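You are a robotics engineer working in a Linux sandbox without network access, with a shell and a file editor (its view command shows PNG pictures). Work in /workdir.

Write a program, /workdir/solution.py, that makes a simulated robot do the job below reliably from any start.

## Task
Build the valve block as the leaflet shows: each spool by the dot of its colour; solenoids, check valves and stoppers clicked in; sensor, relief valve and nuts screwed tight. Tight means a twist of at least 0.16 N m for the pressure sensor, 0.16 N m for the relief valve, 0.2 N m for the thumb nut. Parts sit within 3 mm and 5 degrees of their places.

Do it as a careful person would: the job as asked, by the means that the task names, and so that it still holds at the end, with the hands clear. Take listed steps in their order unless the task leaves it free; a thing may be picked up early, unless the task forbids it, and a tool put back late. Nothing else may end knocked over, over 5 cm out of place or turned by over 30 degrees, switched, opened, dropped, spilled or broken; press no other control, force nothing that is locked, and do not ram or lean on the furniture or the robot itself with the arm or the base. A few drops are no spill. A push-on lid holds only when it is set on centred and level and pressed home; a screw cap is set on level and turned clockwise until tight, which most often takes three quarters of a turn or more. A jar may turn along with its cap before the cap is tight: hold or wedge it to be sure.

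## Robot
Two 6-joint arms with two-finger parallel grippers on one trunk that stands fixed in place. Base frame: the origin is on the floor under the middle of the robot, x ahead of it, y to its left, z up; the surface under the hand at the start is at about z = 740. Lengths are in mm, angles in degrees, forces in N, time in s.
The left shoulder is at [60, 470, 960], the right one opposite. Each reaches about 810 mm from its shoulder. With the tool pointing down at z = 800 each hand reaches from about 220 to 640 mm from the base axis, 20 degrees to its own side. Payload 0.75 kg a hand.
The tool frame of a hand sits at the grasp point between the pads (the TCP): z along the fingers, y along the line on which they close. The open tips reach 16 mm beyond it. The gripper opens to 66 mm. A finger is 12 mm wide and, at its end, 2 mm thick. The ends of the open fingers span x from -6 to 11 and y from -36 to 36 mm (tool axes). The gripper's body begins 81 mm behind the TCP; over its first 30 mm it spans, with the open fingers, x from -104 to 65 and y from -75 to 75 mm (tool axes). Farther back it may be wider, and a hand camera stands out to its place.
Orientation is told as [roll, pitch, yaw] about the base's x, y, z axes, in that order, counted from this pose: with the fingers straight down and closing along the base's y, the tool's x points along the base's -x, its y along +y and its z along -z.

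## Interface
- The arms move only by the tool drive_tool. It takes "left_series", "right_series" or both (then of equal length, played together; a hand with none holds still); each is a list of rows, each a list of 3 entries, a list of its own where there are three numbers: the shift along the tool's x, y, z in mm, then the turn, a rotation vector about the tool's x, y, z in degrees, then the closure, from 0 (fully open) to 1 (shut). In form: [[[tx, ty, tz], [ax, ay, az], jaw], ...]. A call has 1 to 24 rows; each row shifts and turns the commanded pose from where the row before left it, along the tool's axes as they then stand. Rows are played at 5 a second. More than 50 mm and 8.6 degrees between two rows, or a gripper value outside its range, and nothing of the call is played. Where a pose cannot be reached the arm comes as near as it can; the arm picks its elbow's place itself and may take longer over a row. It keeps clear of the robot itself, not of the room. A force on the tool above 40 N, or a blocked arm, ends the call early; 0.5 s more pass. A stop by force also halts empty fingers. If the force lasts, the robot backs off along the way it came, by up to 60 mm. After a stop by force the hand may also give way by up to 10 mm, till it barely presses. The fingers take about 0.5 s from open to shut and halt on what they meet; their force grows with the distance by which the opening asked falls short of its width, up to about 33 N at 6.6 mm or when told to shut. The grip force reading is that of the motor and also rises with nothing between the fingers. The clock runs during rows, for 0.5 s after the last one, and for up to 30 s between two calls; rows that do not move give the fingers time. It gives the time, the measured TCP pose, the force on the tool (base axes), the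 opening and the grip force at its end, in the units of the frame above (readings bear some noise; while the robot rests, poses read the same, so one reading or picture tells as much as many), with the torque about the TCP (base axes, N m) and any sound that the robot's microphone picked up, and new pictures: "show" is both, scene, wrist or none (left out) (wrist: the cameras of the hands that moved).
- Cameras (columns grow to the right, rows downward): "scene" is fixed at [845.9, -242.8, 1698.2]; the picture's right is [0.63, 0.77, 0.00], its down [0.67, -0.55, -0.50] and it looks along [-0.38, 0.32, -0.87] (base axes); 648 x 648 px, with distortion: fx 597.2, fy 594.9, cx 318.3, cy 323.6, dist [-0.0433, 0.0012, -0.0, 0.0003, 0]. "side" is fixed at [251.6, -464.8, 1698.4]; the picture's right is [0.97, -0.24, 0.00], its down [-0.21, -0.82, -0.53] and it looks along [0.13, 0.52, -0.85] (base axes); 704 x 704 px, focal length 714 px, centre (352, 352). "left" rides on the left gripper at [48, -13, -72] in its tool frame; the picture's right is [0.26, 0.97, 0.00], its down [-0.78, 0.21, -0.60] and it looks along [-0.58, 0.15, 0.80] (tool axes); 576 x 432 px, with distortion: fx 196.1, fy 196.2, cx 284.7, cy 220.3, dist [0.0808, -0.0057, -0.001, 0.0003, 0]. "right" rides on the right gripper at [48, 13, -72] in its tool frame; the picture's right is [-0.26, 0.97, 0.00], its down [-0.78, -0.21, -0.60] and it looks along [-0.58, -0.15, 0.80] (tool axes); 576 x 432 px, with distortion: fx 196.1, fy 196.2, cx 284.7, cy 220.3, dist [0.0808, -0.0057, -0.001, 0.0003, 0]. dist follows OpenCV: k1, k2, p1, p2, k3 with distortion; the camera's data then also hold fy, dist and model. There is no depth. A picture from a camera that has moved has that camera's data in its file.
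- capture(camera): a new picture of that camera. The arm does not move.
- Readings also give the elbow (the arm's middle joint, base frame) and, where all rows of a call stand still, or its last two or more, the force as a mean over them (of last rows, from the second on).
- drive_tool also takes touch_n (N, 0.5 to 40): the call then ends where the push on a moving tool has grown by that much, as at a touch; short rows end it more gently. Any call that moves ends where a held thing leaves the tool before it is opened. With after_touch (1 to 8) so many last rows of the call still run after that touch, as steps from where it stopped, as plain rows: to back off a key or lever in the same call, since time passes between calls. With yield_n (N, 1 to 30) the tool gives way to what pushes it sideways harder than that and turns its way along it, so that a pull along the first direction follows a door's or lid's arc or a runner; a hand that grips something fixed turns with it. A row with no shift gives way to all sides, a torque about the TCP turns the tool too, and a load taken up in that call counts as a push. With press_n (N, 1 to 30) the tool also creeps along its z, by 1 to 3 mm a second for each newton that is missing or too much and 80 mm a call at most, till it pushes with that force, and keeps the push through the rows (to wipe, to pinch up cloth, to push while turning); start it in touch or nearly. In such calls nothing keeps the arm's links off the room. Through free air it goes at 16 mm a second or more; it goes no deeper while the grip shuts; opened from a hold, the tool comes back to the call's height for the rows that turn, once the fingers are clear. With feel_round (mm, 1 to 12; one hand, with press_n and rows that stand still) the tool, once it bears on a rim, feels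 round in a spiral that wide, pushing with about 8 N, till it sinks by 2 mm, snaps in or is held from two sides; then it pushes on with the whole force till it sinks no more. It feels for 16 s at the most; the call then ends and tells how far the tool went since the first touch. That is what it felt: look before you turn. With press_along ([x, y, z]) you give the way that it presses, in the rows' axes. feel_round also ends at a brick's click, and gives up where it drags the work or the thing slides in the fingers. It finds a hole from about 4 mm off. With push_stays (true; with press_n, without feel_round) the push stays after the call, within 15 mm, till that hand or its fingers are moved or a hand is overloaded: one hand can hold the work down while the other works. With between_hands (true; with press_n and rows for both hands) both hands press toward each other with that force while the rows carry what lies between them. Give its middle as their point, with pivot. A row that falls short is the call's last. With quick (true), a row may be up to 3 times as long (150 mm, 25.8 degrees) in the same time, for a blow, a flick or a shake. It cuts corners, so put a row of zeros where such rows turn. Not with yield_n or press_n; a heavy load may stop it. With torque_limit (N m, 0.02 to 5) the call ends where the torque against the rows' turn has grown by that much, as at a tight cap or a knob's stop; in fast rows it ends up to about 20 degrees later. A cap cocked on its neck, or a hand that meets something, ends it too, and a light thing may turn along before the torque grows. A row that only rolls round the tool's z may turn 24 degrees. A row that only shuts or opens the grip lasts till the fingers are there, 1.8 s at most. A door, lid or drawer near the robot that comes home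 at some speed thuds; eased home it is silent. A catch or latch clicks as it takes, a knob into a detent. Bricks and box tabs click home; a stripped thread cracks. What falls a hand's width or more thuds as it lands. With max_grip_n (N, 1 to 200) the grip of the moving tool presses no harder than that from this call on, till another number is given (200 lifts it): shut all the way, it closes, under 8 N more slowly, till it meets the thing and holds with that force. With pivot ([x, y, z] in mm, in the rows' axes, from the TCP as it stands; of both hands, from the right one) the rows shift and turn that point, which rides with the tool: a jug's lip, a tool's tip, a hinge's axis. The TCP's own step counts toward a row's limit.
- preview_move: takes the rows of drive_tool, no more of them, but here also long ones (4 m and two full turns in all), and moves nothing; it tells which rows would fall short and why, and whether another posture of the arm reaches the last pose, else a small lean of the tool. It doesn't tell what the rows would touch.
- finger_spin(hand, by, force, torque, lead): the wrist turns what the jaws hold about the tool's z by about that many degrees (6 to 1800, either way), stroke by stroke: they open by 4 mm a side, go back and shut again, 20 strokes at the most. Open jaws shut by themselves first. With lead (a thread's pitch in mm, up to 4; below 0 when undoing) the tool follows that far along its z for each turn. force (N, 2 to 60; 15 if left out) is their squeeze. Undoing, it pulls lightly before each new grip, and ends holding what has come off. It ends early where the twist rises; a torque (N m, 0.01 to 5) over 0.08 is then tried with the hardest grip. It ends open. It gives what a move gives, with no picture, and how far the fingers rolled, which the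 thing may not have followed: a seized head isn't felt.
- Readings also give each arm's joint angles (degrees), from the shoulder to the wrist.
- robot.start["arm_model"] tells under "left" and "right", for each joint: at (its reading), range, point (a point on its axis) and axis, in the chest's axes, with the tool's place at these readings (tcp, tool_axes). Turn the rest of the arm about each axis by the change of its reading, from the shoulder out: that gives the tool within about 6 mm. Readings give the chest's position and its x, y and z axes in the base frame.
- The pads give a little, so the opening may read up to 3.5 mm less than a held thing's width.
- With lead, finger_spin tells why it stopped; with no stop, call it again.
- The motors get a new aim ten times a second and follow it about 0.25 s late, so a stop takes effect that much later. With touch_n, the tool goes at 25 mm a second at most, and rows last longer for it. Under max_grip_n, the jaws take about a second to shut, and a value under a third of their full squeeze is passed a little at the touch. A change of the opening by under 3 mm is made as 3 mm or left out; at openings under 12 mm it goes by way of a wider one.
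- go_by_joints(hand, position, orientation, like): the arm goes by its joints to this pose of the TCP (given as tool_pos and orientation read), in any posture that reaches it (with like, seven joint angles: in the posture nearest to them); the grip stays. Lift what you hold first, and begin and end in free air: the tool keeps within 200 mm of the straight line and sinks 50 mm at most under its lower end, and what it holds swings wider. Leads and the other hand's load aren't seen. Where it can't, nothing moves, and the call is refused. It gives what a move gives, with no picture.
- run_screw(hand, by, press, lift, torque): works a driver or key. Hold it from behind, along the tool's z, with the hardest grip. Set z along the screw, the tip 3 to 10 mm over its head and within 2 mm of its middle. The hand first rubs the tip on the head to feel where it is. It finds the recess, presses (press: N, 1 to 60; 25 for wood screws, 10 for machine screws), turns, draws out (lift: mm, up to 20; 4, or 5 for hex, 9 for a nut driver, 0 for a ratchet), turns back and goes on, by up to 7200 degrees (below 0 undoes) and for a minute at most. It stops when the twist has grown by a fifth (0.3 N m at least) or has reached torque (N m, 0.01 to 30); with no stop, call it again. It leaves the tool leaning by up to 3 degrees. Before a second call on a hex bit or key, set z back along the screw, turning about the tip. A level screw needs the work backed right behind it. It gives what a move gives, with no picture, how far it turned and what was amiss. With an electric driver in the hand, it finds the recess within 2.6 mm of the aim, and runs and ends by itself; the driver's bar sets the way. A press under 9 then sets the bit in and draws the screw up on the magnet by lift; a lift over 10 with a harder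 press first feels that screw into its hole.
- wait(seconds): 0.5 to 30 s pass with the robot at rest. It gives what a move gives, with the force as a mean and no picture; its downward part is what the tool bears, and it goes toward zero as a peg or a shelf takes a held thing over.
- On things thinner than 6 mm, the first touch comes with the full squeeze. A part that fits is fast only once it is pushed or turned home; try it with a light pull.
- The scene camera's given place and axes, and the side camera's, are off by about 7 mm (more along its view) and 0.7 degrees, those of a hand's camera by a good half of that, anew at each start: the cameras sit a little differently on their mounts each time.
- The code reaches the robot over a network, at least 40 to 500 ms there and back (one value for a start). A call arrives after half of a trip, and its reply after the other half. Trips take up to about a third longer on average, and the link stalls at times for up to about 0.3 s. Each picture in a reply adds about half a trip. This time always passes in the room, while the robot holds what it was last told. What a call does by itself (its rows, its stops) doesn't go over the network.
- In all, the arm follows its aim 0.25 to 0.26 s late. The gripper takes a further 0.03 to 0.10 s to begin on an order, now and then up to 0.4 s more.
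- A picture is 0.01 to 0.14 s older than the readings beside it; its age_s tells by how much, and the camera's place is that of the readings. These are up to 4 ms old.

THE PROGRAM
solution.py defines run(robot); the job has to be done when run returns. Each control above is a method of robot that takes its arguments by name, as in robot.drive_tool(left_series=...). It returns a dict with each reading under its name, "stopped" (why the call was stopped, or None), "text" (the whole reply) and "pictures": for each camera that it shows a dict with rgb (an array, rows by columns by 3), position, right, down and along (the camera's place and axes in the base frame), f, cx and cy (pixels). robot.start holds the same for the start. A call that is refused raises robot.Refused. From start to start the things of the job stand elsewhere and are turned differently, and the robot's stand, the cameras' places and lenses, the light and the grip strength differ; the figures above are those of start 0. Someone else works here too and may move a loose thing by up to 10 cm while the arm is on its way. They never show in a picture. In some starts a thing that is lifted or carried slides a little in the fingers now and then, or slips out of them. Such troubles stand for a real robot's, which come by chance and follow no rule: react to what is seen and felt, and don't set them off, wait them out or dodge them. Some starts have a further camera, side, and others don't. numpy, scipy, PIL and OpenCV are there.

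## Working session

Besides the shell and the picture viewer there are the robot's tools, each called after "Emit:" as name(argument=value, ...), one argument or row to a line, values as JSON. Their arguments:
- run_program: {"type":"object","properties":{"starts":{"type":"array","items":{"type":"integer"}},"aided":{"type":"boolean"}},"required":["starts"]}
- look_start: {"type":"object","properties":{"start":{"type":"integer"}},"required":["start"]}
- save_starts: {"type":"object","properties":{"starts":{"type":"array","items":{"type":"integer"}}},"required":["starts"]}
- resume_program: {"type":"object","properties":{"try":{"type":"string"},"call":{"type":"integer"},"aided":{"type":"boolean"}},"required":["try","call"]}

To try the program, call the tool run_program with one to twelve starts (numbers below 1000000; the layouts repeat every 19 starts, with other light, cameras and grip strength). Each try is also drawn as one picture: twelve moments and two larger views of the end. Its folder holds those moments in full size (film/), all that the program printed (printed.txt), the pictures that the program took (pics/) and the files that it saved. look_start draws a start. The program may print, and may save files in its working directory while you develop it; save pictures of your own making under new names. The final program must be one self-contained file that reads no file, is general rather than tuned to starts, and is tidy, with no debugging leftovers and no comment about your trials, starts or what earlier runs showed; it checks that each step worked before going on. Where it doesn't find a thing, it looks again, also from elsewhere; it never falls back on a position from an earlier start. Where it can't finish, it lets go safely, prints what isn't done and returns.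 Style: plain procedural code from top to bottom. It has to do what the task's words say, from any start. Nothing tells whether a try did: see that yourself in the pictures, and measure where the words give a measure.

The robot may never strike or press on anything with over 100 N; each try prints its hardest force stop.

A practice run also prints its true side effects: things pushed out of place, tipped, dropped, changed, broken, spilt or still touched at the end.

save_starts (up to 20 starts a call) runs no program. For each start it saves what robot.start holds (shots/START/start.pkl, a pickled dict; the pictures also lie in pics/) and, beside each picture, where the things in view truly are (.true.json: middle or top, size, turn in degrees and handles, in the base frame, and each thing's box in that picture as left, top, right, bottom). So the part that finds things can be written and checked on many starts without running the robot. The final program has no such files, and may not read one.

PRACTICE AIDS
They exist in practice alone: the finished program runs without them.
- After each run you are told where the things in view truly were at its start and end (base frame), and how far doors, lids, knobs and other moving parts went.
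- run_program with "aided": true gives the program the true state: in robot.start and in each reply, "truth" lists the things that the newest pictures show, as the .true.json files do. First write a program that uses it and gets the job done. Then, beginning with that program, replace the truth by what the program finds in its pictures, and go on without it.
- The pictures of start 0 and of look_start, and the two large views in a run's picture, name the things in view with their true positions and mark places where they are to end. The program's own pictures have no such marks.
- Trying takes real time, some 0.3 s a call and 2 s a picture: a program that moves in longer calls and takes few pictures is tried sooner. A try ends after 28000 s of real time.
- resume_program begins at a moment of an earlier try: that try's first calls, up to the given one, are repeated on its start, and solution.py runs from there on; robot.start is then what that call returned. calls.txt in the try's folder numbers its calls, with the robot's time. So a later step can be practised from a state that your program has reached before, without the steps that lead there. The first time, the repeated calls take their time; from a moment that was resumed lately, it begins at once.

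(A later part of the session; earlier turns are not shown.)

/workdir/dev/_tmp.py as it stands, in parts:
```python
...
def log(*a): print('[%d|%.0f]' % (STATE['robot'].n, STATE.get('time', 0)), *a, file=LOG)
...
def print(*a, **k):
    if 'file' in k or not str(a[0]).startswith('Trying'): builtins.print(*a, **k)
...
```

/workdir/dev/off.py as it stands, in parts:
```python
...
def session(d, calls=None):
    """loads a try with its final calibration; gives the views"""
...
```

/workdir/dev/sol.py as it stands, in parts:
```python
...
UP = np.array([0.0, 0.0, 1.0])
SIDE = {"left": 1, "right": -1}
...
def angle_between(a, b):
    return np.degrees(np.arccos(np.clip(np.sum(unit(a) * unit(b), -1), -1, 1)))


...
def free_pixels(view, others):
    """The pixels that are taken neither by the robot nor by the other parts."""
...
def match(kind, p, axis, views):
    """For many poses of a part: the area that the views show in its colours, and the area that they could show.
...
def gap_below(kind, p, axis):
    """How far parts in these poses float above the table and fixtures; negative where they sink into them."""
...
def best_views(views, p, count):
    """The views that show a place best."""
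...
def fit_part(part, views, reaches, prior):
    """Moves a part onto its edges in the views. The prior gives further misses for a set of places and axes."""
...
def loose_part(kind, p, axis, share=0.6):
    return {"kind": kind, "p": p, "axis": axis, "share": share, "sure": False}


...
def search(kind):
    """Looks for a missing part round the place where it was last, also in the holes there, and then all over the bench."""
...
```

```bash
cd /workdir && cat > t98.py <<'E'
import sys,re; sys.path.insert(0,'dev')
from off import *
from multiprocessing import Pool
KIND=sys.argv[1]
def job(d):
    rows=[]; L=open(d+'/log.txt').read().split('\n')
    for i,l in enumerate(L):
        m=re.match(r'\[(\d+)\|\d+\] +review \[(\d)\] <(\D+) (-?\d+),(-?\d+),(\d+) t(\d+)',l)
        m2=m and m.group(3)==KIND and re.search(r'measure <(\D+) (-?\d+),(-?\d+),(\d+) t(\d+) y(-?\d+) ',L[i+1])
        if m and m2 and 60<int(m2.group(5))<120 and m2.group(1)==m.group(3):
            t,y=np.radians([int(m2.group(5)),int(m2.group(6))])
            nxt=next((x for x in L[i:i+12] if 'take_up' in x),'')
            rows.append((int(m.group(1)),np.array(m2.group(2,3,4),float),np.array([np.sin(t)*np.cos(y),np.sin(t)*np.sin(y),np.cos(t)]),m2.group(5),'seat' in nxt))
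    if not rows: return []
    pics=[int(re.match(r'\[(\d+)',l).group(1)) for l in L if 'PIC' in l and re.search(r'\] +\. [lr]',l)]
    pairs={r[0]:[k for k in pics if k<=r[0]][-2:] for r in rows}
    V,LL=session(d,sorted({k for v in pairs.values() for k in v})); out=[]
    for n,p,ax,t,seat_ in rows:
        views=best_views([v for v in V if v['n'] in pairs[n] and v['camera'] in SIDE],p,2)
        if len(views)<2: continue
        others=[q for q in views[-1]['note'].get('loose',[])+views[-1]['note'].get('fitted',[]) if np.linalg.norm(q['p']-p)>12]
        views=[free_pixels(v,others) for v in views]
        part=fit_part(loose_part(KIND,p,ax),views,(4,2.5,1.5,1.5),lambda p,a: np.zeros((len(p),1)))
        out.append((d[5:],n,part['p'],float(angle_between(part['axis'],UP)),t,seat_))
    return out
R=sum(Pool(2).map(job,sorted(glob.glob('runs/02[5-9]_*')+glob.glob('runs/03[123]_*'))),[])
for x in R: print(x[0],x[1],x[2],'tilt %.1f'%x[3],x[4],x[5])
E
time python3 t98.py 'relief valve'
```

```text
025_start28 520 [ 647.78 -100.46  751.34] tilt 84.1 85 False
025_start28 522 [ 647.6  -101.03  751.31] tilt 86.2 82 False
025_start28 537 [ 322.34 -497.22  750.13] tilt 83.7 85 True
025_start33 448 [571.54  60.51 752.77] tilt 79.9 84 True
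025_start34 401 [ 600.47 -286.25  750.14] tilt 84.3 84 False
025_start34 414 [ 402.74 -486.23  749.51] tilt 85.7 86 True
025_start36 478 [ 577.47 -299.08  753.75] tilt 94.9 94 False
025_start36 512 [ 787.86 -442.69  752.07] tilt 90.2 90 False
025_start36 527 [ 494.78 -562.3   750.72] tilt 86.3 90 True
026_start42 393 [ 578.09 -415.04  754.18] tilt 77.6 78 True
026_start43 415 [573.15  97.95 752.95] tilt 86.3 90 False
026_start43 417 [572.33  96.81 753.14] tilt 89.9 89 False
026_start43 433 [370.1  -55.82 749.81] tilt 84.1 85 True
026_start44 430 [ 588.05 -168.99  751.6 ] tilt 79.9 80 True
026_start47 418 [ 649.01 -100.72  752.78] tilt 85.8 86 False
026_start47 433 [ 319.77 -526.88  751.82] tilt 86.5 90 True
027_start51 468 [ 410.57 -288.67  806.81] tilt 83.6 85 False
027_start51 482 [ 327.31 -605.8   748.6 ] tilt 85.4 86 True
027_start52 456 [572.4   60.51 753.95] tilt 88.4 90 True
027_start52 492 [226.6  -82.   755.37] tilt 86.8 90 True
027_start53 409 [ 600.69 -285.92  750.08] tilt 83.4 85 False
027_start53 422 [ 363.16 -616.27  751.13] tilt 85.5 85 True
027_start53 424 [ 364.05 -616.92  756.73] tilt 82.5 86 True
027_start55 479 [ 577.96 -299.55  750.45] tilt 87.0 90 False
027_start55 492 [ 371.08 -309.8   750.99] tilt 84.3 84 False
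027_start55 494 [ 372.71 -309.94  756.18] tilt 80.0 90 True
027_start74 484 [ 578.25 -299.91  751.67] tilt 81.7 81 False
027_start74 497 [ 371.58 -476.42  749.26] tilt 87.6 90 True
028_start52 501 [572.4   60.89 754.24] tilt 89.5 90 True
028_start74 549 [ 579.26 -300.    749.62] tilt 82.2 84 False
028_start74 563 [ 330.14 -658.03  750.87] tilt 87.4 90 True
029_start112 551 [ 578.2  -300.69  751.9 ] tilt 87.6 90 False
029_start112 565 [ 355.29 -623.3   749.7 ] tilt 87.1 90 True
029_start77 543 [ 558.52 -176.7   769.73] tilt 87.4 90 False
029_start77 545 [ 557.71 -176.78  768.37] tilt 81.5 84 True
029_start77 547 [ 555.09 -177.01  776.82] tilt 79.4 83 True
029_start80 422 [ 579.4  -416.08  753.44] tilt 79.8 80 True
029_start81 469 [572.11  98.53 752.99] tilt 84.3 85 False
029_start81 483 [330.55  40.7  754.02] tilt 82.1 84 True
029_start82 463 [ 586.78 -169.3   751.31] tilt 80.5 81 True
029_start93 509 [ 579.11 -300.9   751.25] tilt 85.0 86 False
029_start93 524 [ 333.66 -652.65  749.41] tilt 86.2 86 True
032_start85 580 [ 648.58 -100.42  751.12] tilt 84.1 84 False
032_start85 582 [ 648.89 -101.07  751.28] tilt 86.0 83 False
032_start85 597 [ 326.29 -497.56  750.73] tilt 82.0 82 True
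033_start207 554 [ 578.65 -298.37  750.08] tilt 88.0 90 False
033_start207 567 [ 371.66 -308.62  750.75] tilt 88.0 90 True
033_start89 515 [332.61 -27.4  753.79] tilt 84.3 85 False
033_start89 528 [ 325.46 -605.99  750.31] tilt 87.0 90 True
033_start90 479 [571.96  61.22 751.95] tilt 81.1 82 True
033_start91 425 [ 599.97 -286.91  750.17] tilt 88.9 90 False
033_start91 438 [ 364.64 -616.88  752.  ] tilt 87.1 90 True
033_start91 593 [ 818.23 -624.17  750.75] tilt 77.4 100 False
033_start99 429 [ 578.96 -416.04  752.87] tilt 79.2 82 True
real	0m15.195s
user	0m25.136s
sys	0m0.842s
```

```bash
cd /workdir && python3 - <<'E'
s=open('t98.py').read()
s=s.replace("        out.append((d[5:],n,part['p'],float(angle_between(part['axis'],UP)),t,seat_))",
"""        def rest(w,lv):
            def prior(p,axis):
                gap=gap_below(KIND,p[:1],axis[:1])+p[:,2]-p[0,2]
                return np.column_stack([(np.degrees(axis[:,2:])-5)*lv,gap*w*(abs(gap[0])<5)])
            return prior
        a=fit_part(loose_part(KIND,p,ax),views,(4,2.5,1.5),rest(.4,.03))
        res=[a]+[fit_part(a,views,(1.5,),rest(4,lv)) for lv in (.03,.3,.6,1,2)]
        if seat_: out.append((d[5:],n,res[2]['p'],np.array([angle_between(q['axis'],UP) for q in [part]+res]).round(1),t,seat_))""")
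s=s.replace("'tilt %.1f'%x[3]","x[3]")
open('t99.py','w').write(s)
E
python3 t99.py 'relief valve'
```

```text
025_start28 537 [ 323.   -497.44  751.84] [83.7 83.5 83.4 83.6 84.1 84.6 84.9] 85 True
025_start33 448 [572.06  60.48 751.67] [79.9 80.  78.5 78.9 80.4 82.5 84.5] 84 True
025_start34 414 [ 402.75 -487.3   752.82] [85.7 85.9 89.7 88.3 86.4 85.5 85.1] 86 True
025_start36 527 [ 494.3  -562.01  752.26] [86.3 86.  84.9 84.9 84.9 84.9 85. ] 90 True
026_start42 393 [ 578.94 -415.23  751.73] [77.6 77.7 79.1 80.6 82.1 83.9 84.9] 78 True
026_start43 433 [369.01 -56.53 751.87] [84.1 84.4 83.1 83.5 84.2 84.7 85. ] 85 True
026_start44 430 [ 588.09 -168.88  751.47] [79.9 79.8 79.9 80.1 80.9 83.  84.7] 80 True
026_start47 433 [ 320.09 -526.83  752.55] [86.5 86.4 86.3 86.2 85.9 85.6 85.2] 90 True
027_start51 482 [ 326.92 -607.89  752.39] [85.4 85.7 85.9 85.7 85.4 85.2 85.1] 86 True
027_start52 456 [572.24  60.54 753.05] [88.4 87.5 87.5 86.8 85.9 85.4 85.1] 90 True
027_start52 492 [226.17 -81.97 752.75] [86.8 87.3 84.1 84.  84.1 84.5 84.8] 90 True
027_start53 422 [ 362.96 -616.19  752.49] [85.5 85.6 87.2 86.7 86.  85.4 85.1] 85 True
027_start53 424 [ 362.48 -617.52  752.5 ] [82.5 84.8 85.5 85.4 85.3 85.1 85. ] 86 True
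027_start55 494 [ 372.01 -310.69  751.95] [80.  81.6 82.4 83.1 84.1 84.6 84.9] 90 True
027_start74 497 [ 371.99 -476.77  752.07] [87.6 85.9 83.7 83.9 84.3 84.6 84.9] 90 True
028_start52 501 [572.2   61.03 753.14] [89.5 88.5 88.1 86.8 85.7 85.3 85.1] 90 True
028_start74 563 [ 330.5  -657.58  752.58] [87.4 87.5 86.1 85.8 85.4 85.1 85. ] 90 True
029_start112 565 [ 356.14 -622.    753.02] [87.1 87.  91.7 89.6 86.6 85.3 85. ] 90 True
029_start77 545 [ 557.8  -176.63  767.51] [81.5 81.5 80.6 81.2 82.4 83.7 84.7] 84 True
029_start77 547 [ 555.34 -177.04  776.1 ] [79.4 79.6 79.3 80.1 82.2 85.7 85. ] 83 True
029_start80 422 [ 579.75 -416.08  751.68] [79.8 79.8 79.7 80.6 83.  84.4 84.9] 80 True
029_start81 483 [331.25  41.85 751.65] [82.1 81.8 78.6 79.8 81.9 83.7 84.7] 84 True
029_start82 463 [ 586.8  -169.2   751.39] [80.5 80.6 80.4 81.  82.6 84.2 84.9] 81 True
029_start93 524 [ 334.43 -651.76  752.24] [86.2 86.1 85.  85.  84.9 84.9 85. ] 86 True
032_start85 597 [ 326.67 -497.51  751.62] [82.  81.9 81.8 82.1 82.8 83.9 84.8] 82 True
033_start207 567 [ 371.14 -307.64  752.76] [88.  88.1 87.9 87.1 86.1 85.5 85.1] 90 True
033_start89 528 [ 325.27 -606.43  752.61] [87.  87.  87.1 86.3 85.5 85.1 85. ] 90 True
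033_start90 479 [572.11  61.11 751.44] [81.1 81.3 80.3 80.7 81.8 83.4 84.7] 82 True
033_start91 438 [ 364.47 -616.56  753.  ] [87.1 87.4 89.4 88.7 87.4 86.2 85.3] 90 True
033_start99 429 [ 579.33 -416.07  751.62] [79.2 79.8 79.7 80.8 82.4 84.3 84.9] 82 True
```

```bash
cd /workdir && ls src bak && wc -l src/*.py && cat src/40_parts.py
```

```text
bak:
final_1.py
src_a
src_b
src_c
src_d
src_e
src_f
src_g
src_g0

src:
00_head.py
10_geometry.py
15_world.py
20_motion.py
30_fixtures.py
35_bench.py
40_parts.py
50_plan.py
55_looking.py
60_handling.py
70_main.py
   118 src/00_head.py
   154 src/10_geometry.py
   145 src/15_world.py
   204 src/20_motion.py
   254 src/30_fixtures.py
   137 src/35_bench.py
   418 src/40_parts.py
   289 src/50_plan.py
   339 src/55_looking.py
   374 src/60_handling.py
   155 src/70_main.py
  2587 total
# ---------------------------------------------------------------- the shape of the parts

def stack(kind):
    """Lower ends, upper ends, radii and colours of a part's cylinders; heights count from its middle."""
    key = ("stack", kind)
    if key not in STATE:
        tops, radii, colours = zip(*SHAPES[kind]["stack"])
        tops = np.array(tops, float)
        STATE[key] = (np.append(0, tops[:-1]) - tops[-1] / 2, tops - tops[-1] / 2, np.array(radii, float),
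                      np.array([CLASSES.index(colour) for colour in colours]))
    return STATE[key]


def half_length(kind):
    return SHAPES[kind]["stack"][-1][0] / 2


def frames(kind, p, axis, eye):
    """For parts seen from an eye: axes toward the eye (up for the strap), sideways and along, and the angle of view."""
    toward = unit(eye - p) if kind != "strap" else UP
    along = (toward * axis).sum(-1, keepdims=True)
    front = unit(toward - along * axis + 1e-7 * cross(axis, np.array([0.3, 0.5, 0.8])))
    return np.stack([front, cross(axis, front), axis + 0 * front], -2), np.degrees(np.arccos(np.clip(along[..., 0], -1, 1)))


def cast_strap(part, origin, directions):
    frame = frames("strap", part["p"], part["axis"], None)[0]
    start, way = (origin - part["p"]) @ frame.T, directions @ frame.T + 1e-9
    distance = (np.linspace(-0.5, 0.5, 7) * STRAP_THICKNESS - start[..., :1]) / way[..., :1]
    side, along = (np.abs(start[..., k, None] + distance * way[..., k, None]) for k in (1, 2))
    solid = np.hypot(np.maximum(side - 4, 0), np.maximum(along - 97, 0)) < 11
    for y, radius in STRAP_HOLES:
        solid &= np.hypot(side, along - y) > radius
    distance = np.where(solid, distance, np.inf).min(-1)
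    return distance, CLASSES.index("blue") * np.isfinite(distance)


def cast(part, origin, directions):
    """How far lines run till they meet a part (infinite if they don't), and the colour there (0 if they don't)."""
    if part["kind"] == "strap":
        return cast_strap(part, origin, directions)
    low, high, radii, colours = stack(part["kind"])
    origin = origin - part["p"]
    height, rise = origin @ part["axis"], directions @ part["axis"] + 1e-9
    start, way = origin - height[..., None] * part["axis"], directions - rise[..., None] * part["axis"]
    speed = (way * way).sum(-1) + 1e-12
    nearest = -(start * way).sum(-1) / speed
    room = (radii ** 2 - ((start + nearest[..., None] * way) ** 2).sum(-1, keepdims=True)) / speed[..., None]
    chord = np.sqrt(np.maximum(room, 0))
    ends = [(end - height[..., None]) / rise[..., None] for end in (low, high)]
    entry = np.maximum(np.minimum(*ends), nearest[..., None] - chord)
    entry[(room <= 0) | (entry > np.minimum(np.maximum(*ends), nearest[..., None] + chord))] = np.inf
    distance, colour = entry.min(-1), colours[entry.argmin(-1)]
    met = np.isfinite(distance)
    gone = np.where(met, distance, 0)
    level, radius = height + gone * rise, np.linalg.norm(start + gone[..., None] * way, axis=-1)
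    for end, hole in zip((low[0], high[-1]), SHAPES[part["kind"]]["holes"]):
        colour = np.where((np.abs(level - end) < 0.01) & (radius < hole), CLASSES.index("hole"), colour)
    return distance, colour * met


def rims(kind):
    """Points on the sharp edges of a part, in its own frame, and the edges' directions there."""
    key = ("rims", kind)
    if key not in STATE:
        points, tangents = [], []
        if kind == "strap":
            circle = ring(20)[:, [2, 0, 1]]
            flat = [circle * radius + UP * y for y, radius in STRAP_HOLES] + [circle * 11 + np.sign(circle.round(6)) * [0, 4, 97]]
            flat += [np.array([(0, 15 * side, z) for z in np.arange(-90, 91, 7.5)]) for side in (1, -1)]
            ways = [cross(np.array([1.0, 0, 0]), circle)] * (len(flat) - 2) + [UP + 0 * flat[-1]] * 2
            points = [line + [x * STRAP_THICKNESS, 0, 0] for line in flat for x in (0.5, -0.5)]
            tangents = [way for way in ways for _ in range(2)]
        else:
            low, high, radii, _ = stack(kind)
            circles = {(round(z, 2), r) for ends in (low, high) for z, r in zip(ends, radii)}
            for z, r in sorted(circles | set(zip((low[0], high[-1]), SHAPES[kind]["holes"]))):
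                circle = ring(2 * int(r * 1.2))
                points.append(circle * r + UP * z)
                tangents.append(cross(UP, circle))
        STATE[key] = np.concatenate(points), np.concatenate(tangents)
    return STATE[key]


def hull_points(part):
    return part["p"] + rims(part["kind"])[0] @ frames(part["kind"], part["p"], part["axis"], part["p"] + UP)[0]


def template(kind):
    """Points spread over the face that a part shows from each angle of view, with their colours and the area of each."""
    key = ("template", kind)
    if key not in STATE:
        part, size, rows = {"kind": kind, "p": np.zeros(3), "axis": UP}, half_length(kind) + 10, []
        spread = (np.arange(2400)[:, None] * [0.7548777, 0.5698403] % 1 * 2 - 1) * [16, size]
        for angle in np.arange(0, 181, 10) if kind != "strap" else [90]:
            toward = about(1, angle) @ UP
            aims = spread @ np.array([[0, 1, 0], cross(toward, np.array([0.0, 1, 0]))])
            if kind == "strap":
                aims = aims[np.isfinite(cast({**part, "axis": np.array([1.0, 0, 0])}, aims[:, ::-1] + UP * 50, -UP)[0])]
                points, colour = aims + [STRAP_THICKNESS / 2, 0, 0], np.full(len(aims), CLASSES.index("blue"))
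            else:
                distance, colour = cast(part, toward * 220, unit(aims - toward * 220))
                points = toward * 220 + unit(aims - toward * 220)[colour > 0] * distance[colour > 0, None]
                colour = colour[colour > 0]
            take = np.arange(110) % len(points)
            rows.append((points[take], colour[take], 64 * size * len(points) / len(spread) / len(take)))
        STATE[key] = [np.array(column * (19 // len(rows))) for column in zip(*rows)]
    return STATE[key]


def part_edges(part, view):
    """Points on a part's outline and on the borders between its colours: place, pixel, normal, colours in and out."""
    frame = frames(part["kind"], part["p"], part["axis"], view["p"])[0]
    away = (view["p"] - part["p"]) @ frame[0]
    points, tangents = ([a] for a in rims(part["kind"]))
    for low, high, radius, _ in zip(*stack(part["kind"])):
        for side in (1, -1) if away > radius and part["kind"] != "strap" else ():
            z = np.arange(low + 1.2, high - 0.5, 2.5)[:, None]
            points.append(np.array([radius / away, side * np.sqrt(1 - (radius / away) ** 2), 0]) * radius + UP * z)
            tangents.append(UP + 0 * z)
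    points, tangents = part["p"] + np.concatenate(points) @ frame, np.concatenate(tangents) @ frame
    line = points - view["p"]
    across = unit(cross(line, tangents))
    reach, colour = cast(part, view["p"], unit(line + np.array([-0.15, 0.15, -1.3, 1.3])[:, None, None] * across))
    keep = ((reach[:2].min(0) > np.linalg.norm(line, axis=1) - 1.5) & (colour[0] != colour[1])
            & (colour[:2] == colour[2:]).all(0))
    hollow = colour[:2] == CLASSES.index("hole")
    flip = np.where(hollow.any(0) & (colour[:2] > 0).all(0), hollow[0], reach[3] < reach[2])
    points, tangents, across, colour, flip = points[keep], tangents[keep], across[keep], colour[:2, keep], flip[keep]
    uv, ahead, beside = project(view, points + 0.1 * np.array([0 * across, tangents, np.where(flip[:, None], -across, across)]))
    normal = unit((ahead - uv)[:, ::-1] * [1, -1])
    normal *= np.sign(((beside - uv) * normal).sum(1, keepdims=True))
    return (points, uv, normal) + tuple(np.where(flip, colour[::-1], colour))


# ---------------------------------------------------------------- finding the parts

def pixel_index(view, uv):
    """Flat indices of the pixels nearest to places in a picture."""
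    height, width = view["rgb"].shape[:2]
    return (np.minimum(np.maximum(uv[..., 1] + 0.5, 0), height - 1).astype(np.int32) * width
            + np.minimum(np.maximum(uv[..., 0] + 0.5, 0), width - 1).astype(np.int32))


def part_pixels(view, part):
    points = hull_points(part)
    along = (points - part["p"]) @ part["axis"]
    if part["kind"] == "strap":
        return outline(view, points, 1)
    mask = 0
    for low, high, radius, _ in zip(*stack(part["kind"])):
        thin = np.linalg.norm(points - part["p"] - along[:, None] * part["axis"], axis=1) < radius + 0.1
        mask = mask | outline(view, points[thin & (along > low - 0.1) & (along < high + 0.1)], 1)
    return mask


def free_pixels(view, others):
    """The pixels that are taken neither by the robot nor by the other parts."""
    taken = view["hidden"].copy()
    taken[[0, -1]] = taken[:, [0, -1]] = 1
    for part in others:
        if in_picture(view, project(view, part["p"]), -150):
            taken |= part_pixels(view, part)
    view["free"] = taken == 0
    return view


def before_fixtures(view, points, index):
    """Tells for points at some pixels whether they lie in front of the table and the fixtures."""
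    return ((points - view["p"].astype(np.float32)) ** 2).sum(-1) < (view["depth"].take(index) + 2.0) ** 2


def match(kind, p, axis, views):
    """For many poses of a part: the area that the views show in its colours, and the area that they could show.

    Something unknown may hide it in one view out of three or more.
    """
    points, colours, areas = template(kind)
    shown, possible = [], 0
    for view in views:
        frame, angle = frames(kind, p, axis, view["p"])
        row = np.round(angle / 10).astype(int)
        world = (p[:, None] + points[row] @ frame).astype(np.float32)
        index = pixel_index(view, project(view, world))
        value = evidence(view).take(colours[row] * view["free"].size + index)
        free = view["free"].take(index) & before_fixtures(view, world, index)
        shiny = (colours == CLASSES.index("steel"))[row]
        weight = free * np.where(shiny, 0.4, 1.0) * areas[row, None]
        shown.append((weight * np.maximum(value, np.where(shiny, -50, -100))).sum(1) / 100)
        possible = possible + (weight * np.where(value == 0, 0.3, 1.0)).sum(1)
    return (np.sum(shown, 0) - 0.8 * np.minimum(np.min(shown, 0), 0) * (len(views) > 2)) / len(views), possible / len(views)


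def gap_below(kind, p, axis):
    """How far parts in these poses float above the table and fixtures; negative where they sink into them."""
    if kind == "strap":
        under = p[:, None] + axis[:, None] * np.arange(-100, 101, 8.0)[:, None] - UP * STRAP_THICKNESS / 2
    else:
        low, high, radii, _ = stack(kind)
        down = unit(axis * axis[:, 2:] - UP + [1e-6, 0, 0])
        along = np.linspace(low, high, 3).T
        under = p[:, None, None] + axis[:, None, None] * along[..., None] + down[:, None, None] * radii[:, None, None]
        under = under.reshape(len(p), -1, 3)
    return (under[..., 2] - height_at(STATE["heights"], under)).min(1)


def oddness(kind, p, axis):
    """How unlikely it is that parts rest in these poses, from 0 up."""
    gap = gap_below(kind, p, axis)
    pocket = (axis[:, 2] > 0.98) & (height_at(STATE["heights"], p) > TABLE_Z + 14)
    gap = np.where(pocket & (gap < 0), np.minimum(gap + 14, 0), gap)
    tilt = np.degrees(np.arccos(np.clip(np.abs(axis[:, 2]), 0, 1)))
    return (np.minimum(np.abs(gap) / 25, 1.5) + np.minimum(np.minimum(tilt, 90 - tilt) / 150, 0.1)
            + 0.05 * (axis[:, 2] < -0.5))


def best_views(views, p, count):
    """The views that show a place best."""
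    around, rated = p + np.vstack([ring(4) * 9, UP * 8]), []
    for k, view in enumerate(views):
        uv = project(view, around)
        if in_picture(view, uv, 2).any():
            seen = (in_picture(view, uv, 2) & ~unseen(view, uv) & in_sight(STATE["heights"], around, view["p"])).mean()
            if seen > 0.5:
                rated.append((view["camera"] not in SIDE, np.linalg.norm(view["p"] - p) / view["f"][0] / seen ** 3, k))
    good = [views[k] for _, coarse, k in sorted(rated) if coarse < 3.2][:count]
    return good[:2] + [view for view in good[2:] if view["camera"] in SIDE]


def climb(kind, p, axis, views, sizes):
    """Random search from the best of some poses of a part. Gives the part with its merit."""
    random, area = np.random.default_rng(0), template(kind)[2].mean() * 110
    turning = 150 / half_length(kind)
    for size in tuple(sizes) + (0,):
        shown, possible = match(kind, p, axis, views)
        merit = shown - 0.5 * area * oddness(kind, p, axis)
        best = np.argsort(-merit)[:3]
        if size:
            p, axis = np.repeat(p[best], 14, 0), np.repeat(axis[best], 14, 0)
            jump = random.normal(size=(2, len(p), 3)) * size * (np.arange(len(p)) % 14 > 0)[:, None]
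            jump[:, 1::2, 2] = 0
            jump[1, 1::2] *= np.abs(axis[1::2, 2:]) < 0.99
            p, axis = p + jump[0] * 2.5, unit(axis + jump[1] * np.radians(turning))
    k = best[0]
    return {"kind": kind, "p": p[k], "axis": axis[k], "merit": merit[k], "share": merit[k] / max(possible[k], 0.3 * area)}


def piece_height(kind, colours):
    """How far from a part's middle its piece in some colours lies."""
    low, high, radii, own = stack(kind)
    return np.average((low + high) / 2, weights=(high - low) * radii * np.isin(own, colours))


def guesses(kind, colours, places):
    """Poses of a part in which its piece in some colours lies at one of some places: the upright ones, and the others."""
    lying = np.vstack([-UP, ring(16), unit(ring(12) + UP * 0.7), unit(ring(10) - UP * 0.35)])
    for axes in (UP[None], lying) if kind != "strap" else (ring(72)[:36],):
        p, axes = (places[:, None] - piece_height(kind, colours) * axes).reshape(-1, 3), np.tile(axes, (len(places), 1))
        if kind == "strap":
            p, axes = (p + axes * np.arange(-60, 61, 15.0)[:, None, None]).reshape(-1, 3), np.tile(axes, (9, 1))
        likely = oddness(kind, p, axes) < 0.26
        if likely.any():
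            yield p[likely], axes[likely]


def blobs(view, colours, least, most):
    """Patches of some colours that nothing explains yet: coarseness of the view there, pixel, place on the bench."""
    mask = (evidence(view)[colours].max(0) > 55) & view["free"] & (view["bench"] > 0)
    _, _, stats, middles = cv2.connectedComponentsWithStats(cv2.morphologyEx(mask.astype(np.uint8), cv2.MORPH_OPEN, np.ones((3, 3))))
    if len(stats) < 2:
        return []
    places = on_level(view, middles[1:], TABLE_Z + 18)
    scale = np.linalg.norm(places - view["p"], axis=1) / view["f"][0]
    area = stats[1:, 4] * scale ** 2
    cut = ~in_picture(view, middles[1:], 15) | unseen(view, middles[1:, None] + ring(6)[:, :2] * 12).any(1)
    return [(scale[k] + 60 / area[k] + cut[k], middles[k + 1], places[k])
            for k in np.nonzero((area > least) & (area < most) & (scale < 2.6) & within_reach(places))[0]]


def explain(kinds, colours, view, pixel, place, views):
    """The parts that could lie behind a patch of colour, the likeliest first."""
    ray = rays(view, pixel)
    places = view["p"] + ray * ((TABLE_Z + np.arange(4, 100, 4.0) - view["p"][2]) / min(ray[2], -0.05))[:, None]
    near = [view] + [other for other in best_views(views, place, 3) if other is not view][:2]
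    first = [climb(kind, p, axes, near, (1,)) for kind in kinds for p, axes in guesses(kind, colours, places)]
    best = max(first, key=lambda part: part["merit"], default={"share": 0})
    if best["share"] < 0.03:
        return []
    anchor = best["p"] + best["axis"] * piece_height(best["kind"], colours)
    near, places = best_views(views, anchor, 4) or [view], anchor + np.vstack([0 * UP, np.eye(3) * 5, np.eye(3) * -5])
    second = [best] + [climb(kind, p, axes, near, (1,)) for kind in kinds for p, axes in guesses(kind, colours, places)]
    top = max(part["merit"] for part in second)
    found = [{**climb(part["kind"], part["p"][None], part["axis"][None], near, (1.5, 1, 0.6, 0.3)), "views": near}
             for part in second if part["merit"] > 0.5 * top]
    return sorted(found, key=lambda part: -part["merit"])


def find_parts(views, known, wanted, doubtful=(), centre=np.zeros(3), reach=np.inf):
    """Finds further parts of the wanted kinds (so many of each) among the unexplained patches near a place."""
    wanted, found, doubtful = dict(wanted), [], list(doubtful)
    for view in views:
        free_pixels(view, known)

    def accept(part):
        wanted[part["kind"]] -= 1
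        found.append(part)
        for view in views:
            if in_picture(view, project(view, part["p"]), -150):
                view["free"] &= part_pixels(view, part) == 0
        for other in doubtful:
            if np.linalg.norm(other["p"] - part["p"]) < half_length(part["kind"]) + 80:
                other.update(climb(other["kind"], other["p"][None], other["axis"][None], other["views"], ()))

    for names, least, most in ((("blue",), 900, 1e5), (("orange",), 50, 900), (("blue",), 50, 2000), (("plum", "red"), 50, 1200),
                               (("yellow", "brass"), 50, 1500), (("black",), 170, 2500)):
        colours, tried = [CLASSES.index(name) for name in names], []
        kinds = [kind for kind in wanted if np.isin(stack(kind)[3], colours).any() and (kind == "strap") == (least > 500)]
        if not any(wanted[kind] > 0 for kind in kinds):
            continue
        seeds = [(view,) + blob for view in views for blob in blobs(view, colours, least, most)
                 if np.linalg.norm(blob[2][:2] - centre[:2]) < reach]
        for view, _, pixel, place in sorted(seeds, key=lambda seed: seed[1]):
            open_kinds = [kind for kind in kinds if wanted[kind] > 0]
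            ray = rays(view, pixel)
            again = sum(np.linalg.norm(cross(spot - view["p"], ray)) < 14 for spot in tried)
            if not open_kinds or not view["free"].take(pixel_index(view, pixel)) or again > 1:
                continue
            options = explain(open_kinds, colours, view, pixel, place, views)
            tried.append(options[0]["p"] if options else place)
            if options and options[0]["share"] > 0.45 and len(options[0]["views"]) > 1 and not any(
                    overlap(options[0], other) for other in known + found):
                accept(options[0])
            else:
                doubtful += options
    for _ in range(len(doubtful)):
        doubtful.sort(key=lambda part: part["merit"] * max(part["share"], 0) * (len(part["views"]) > 1 or 0.6))
        part = doubtful.pop()
        if part["share"] > 0.2 and wanted[part["kind"]] > 0 and not any(overlap(part, other) for other in known + found):
            accept(part)
    return found


def overlap(one, other):
    """Whether the cores of two parts run through each other."""
    cores = [part["p"] + part["axis"] * np.linspace(-1, 1, 25)[:, None] * (half_length(part["kind"]) - 6) for part in (one, other)]
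    return np.linalg.norm(cores[0][:, None] - cores[1], axis=2).min() < (16 if "strap" in (one["kind"], other["kind"]) else 8)


def found_edges(part, view, reach):
    """The edges of a part that a view shows: point, pixel found, normal and weight."""
    points, uv, normal, inner, outer = part_edges(part, view)
    offsets = np.arange(-reach - 2, reach + 2.01, 0.5)
    line = uv[:, None] + normal[:, None] * offsets[:, None]
    index, strength = pixel_index(view, line), evidence(view).reshape(len(CLASSES), -1)
    inside = (strength[inner[:, None], index] - strength[outer[:, None], index] * (outer > 0)[:, None]) / 100.0
    step = ndimage.convolve1d(inside, [-1, -1, -1, -1, 0, 1, 1, 1, 1], axis=1)[:, 4:-4] / 4
    colour = np.sqrt(sample(view["rgb"], line).astype(np.float32))
    slope = np.linalg.norm(ndimage.gaussian_filter1d(colour, 1.2, axis=1, order=1), axis=2)[:, 4:-4]
    value = slope * np.clip(step, 0, 1) * view["free"].ravel()[index][:, 4:-4]
    k = np.clip(value.argmax(1), 1, value.shape[1] - 2)
    a, b, c = (value[np.arange(len(k)), k + d] for d in (-1, 0, 1))
    offset = offsets[k + 4] + np.clip(0.25 * (a - c) / np.minimum(a - 2 * b + c, -1e-6), -0.5, 0.5)
    free = np.take_along_axis(view["free"].ravel()[index], k[:, None] + [1, 4, 7], 1).all(1)
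    good = ((b >= np.maximum(a, c)) & (b > 0.05) & free & (points[:, 2] > height_at(STATE["heights"], points) - 0.5)
            & before_fixtures(view, points, index[:, len(offsets) // 2]))
    return points[good], (uv + normal * offset[:, None])[good], normal[good], np.minimum(b[good] / 0.3, 1)


def fit_part(part, views, reaches, prior):
    """Moves a part onto its edges in the views. The prior gives further misses for a set of places and axes."""
    p, axis, steps = part["p"], part["axis"], np.vstack([np.zeros(5), np.eye(5) * 0.01])
    for reach in reaches:
        scales = [np.linalg.norm(view["p"] - p) / view["f"][0] for view in views]
        edges = [found_edges({**part, "p": p, "axis": axis}, view, np.ceil(max(reach / scale, 1.5)))
                 for view, scale in zip(views, scales)]
        across, x = np.array(square_to(axis)), np.zeros(5)
        for _ in range(3):
            tried = x + steps
            turns = turn(tried[:, 3:] @ across)
            misses = [prior(p + tried[:, :3], turns @ axis)]
            weights = [np.ones(misses[0].shape[1])]
            for view, scale, (points, found, normal, weight) in zip(views, scales, edges):
                moved = p + tried[:, None, :3] + (points - p) @ back(turns)
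                misses.append(((project(view, moved) - found) * normal).sum(2) * scale)
                weights.append(weight / (1 + (misses[-1][0] / max(0.25 * reach, 0.5 * scale)) ** 2)
                               * 25 / max(weight.sum(), 25) / (0.2 + 0.6 * scale) ** 2)
            miss, weight = np.hstack(misses), np.concatenate(weights)
            slope = (miss[1:] - miss[0]).T / 0.01
            information = slope.T @ (slope * weight[:, None]) + np.diag([0.02] * 3 + [0.004] * 2)
            x = x - np.linalg.solve(information, slope.T @ (weight * miss[0]))
        p, axis = p + x[:3], turn(x[3:] @ across) @ axis
    return {**part, "p": p, "axis": axis}


def refine(part, views):
    """The exact pose of a resting part. One that nearly stands or lies level is taken to do so."""
    kind = part["kind"]

    def resting(weight, level):
        def prior(p, axis):
            tilt = np.degrees(axis[:, :2] if abs(axis[0, 2]) > 0.7 else axis[:, 2:])
            gap = gap_below(kind, p[:1], axis[:1]) + p[:, 2] - p[0, 2]
            return np.column_stack([tilt * level, gap * weight * (abs(gap[0]) < 5)])
        return prior

    part = fit_part(part, views, (4, 2.5, 1.5), resting(0.4, 0.03))
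    tilt = angle_between(part["axis"], UP)
    if min(tilt, abs(tilt - 90), 180 - tilt) < min(110 / half_length(kind), 8):
        part = fit_part(part, views, (1.5,), resting(4.0, 2.0))
    return rated(part, views)


def rated(part, views):
    """A part with the share of it that looks right in some views, and how much of it they could show."""
    shown, possible = match(part["kind"], part["p"][None], part["axis"][None], views)
    return {**part, "share": shown[0] / max(possible[0], 1.0), "seen": possible[0] / (template(part["kind"])[2].mean() * 110)}
```

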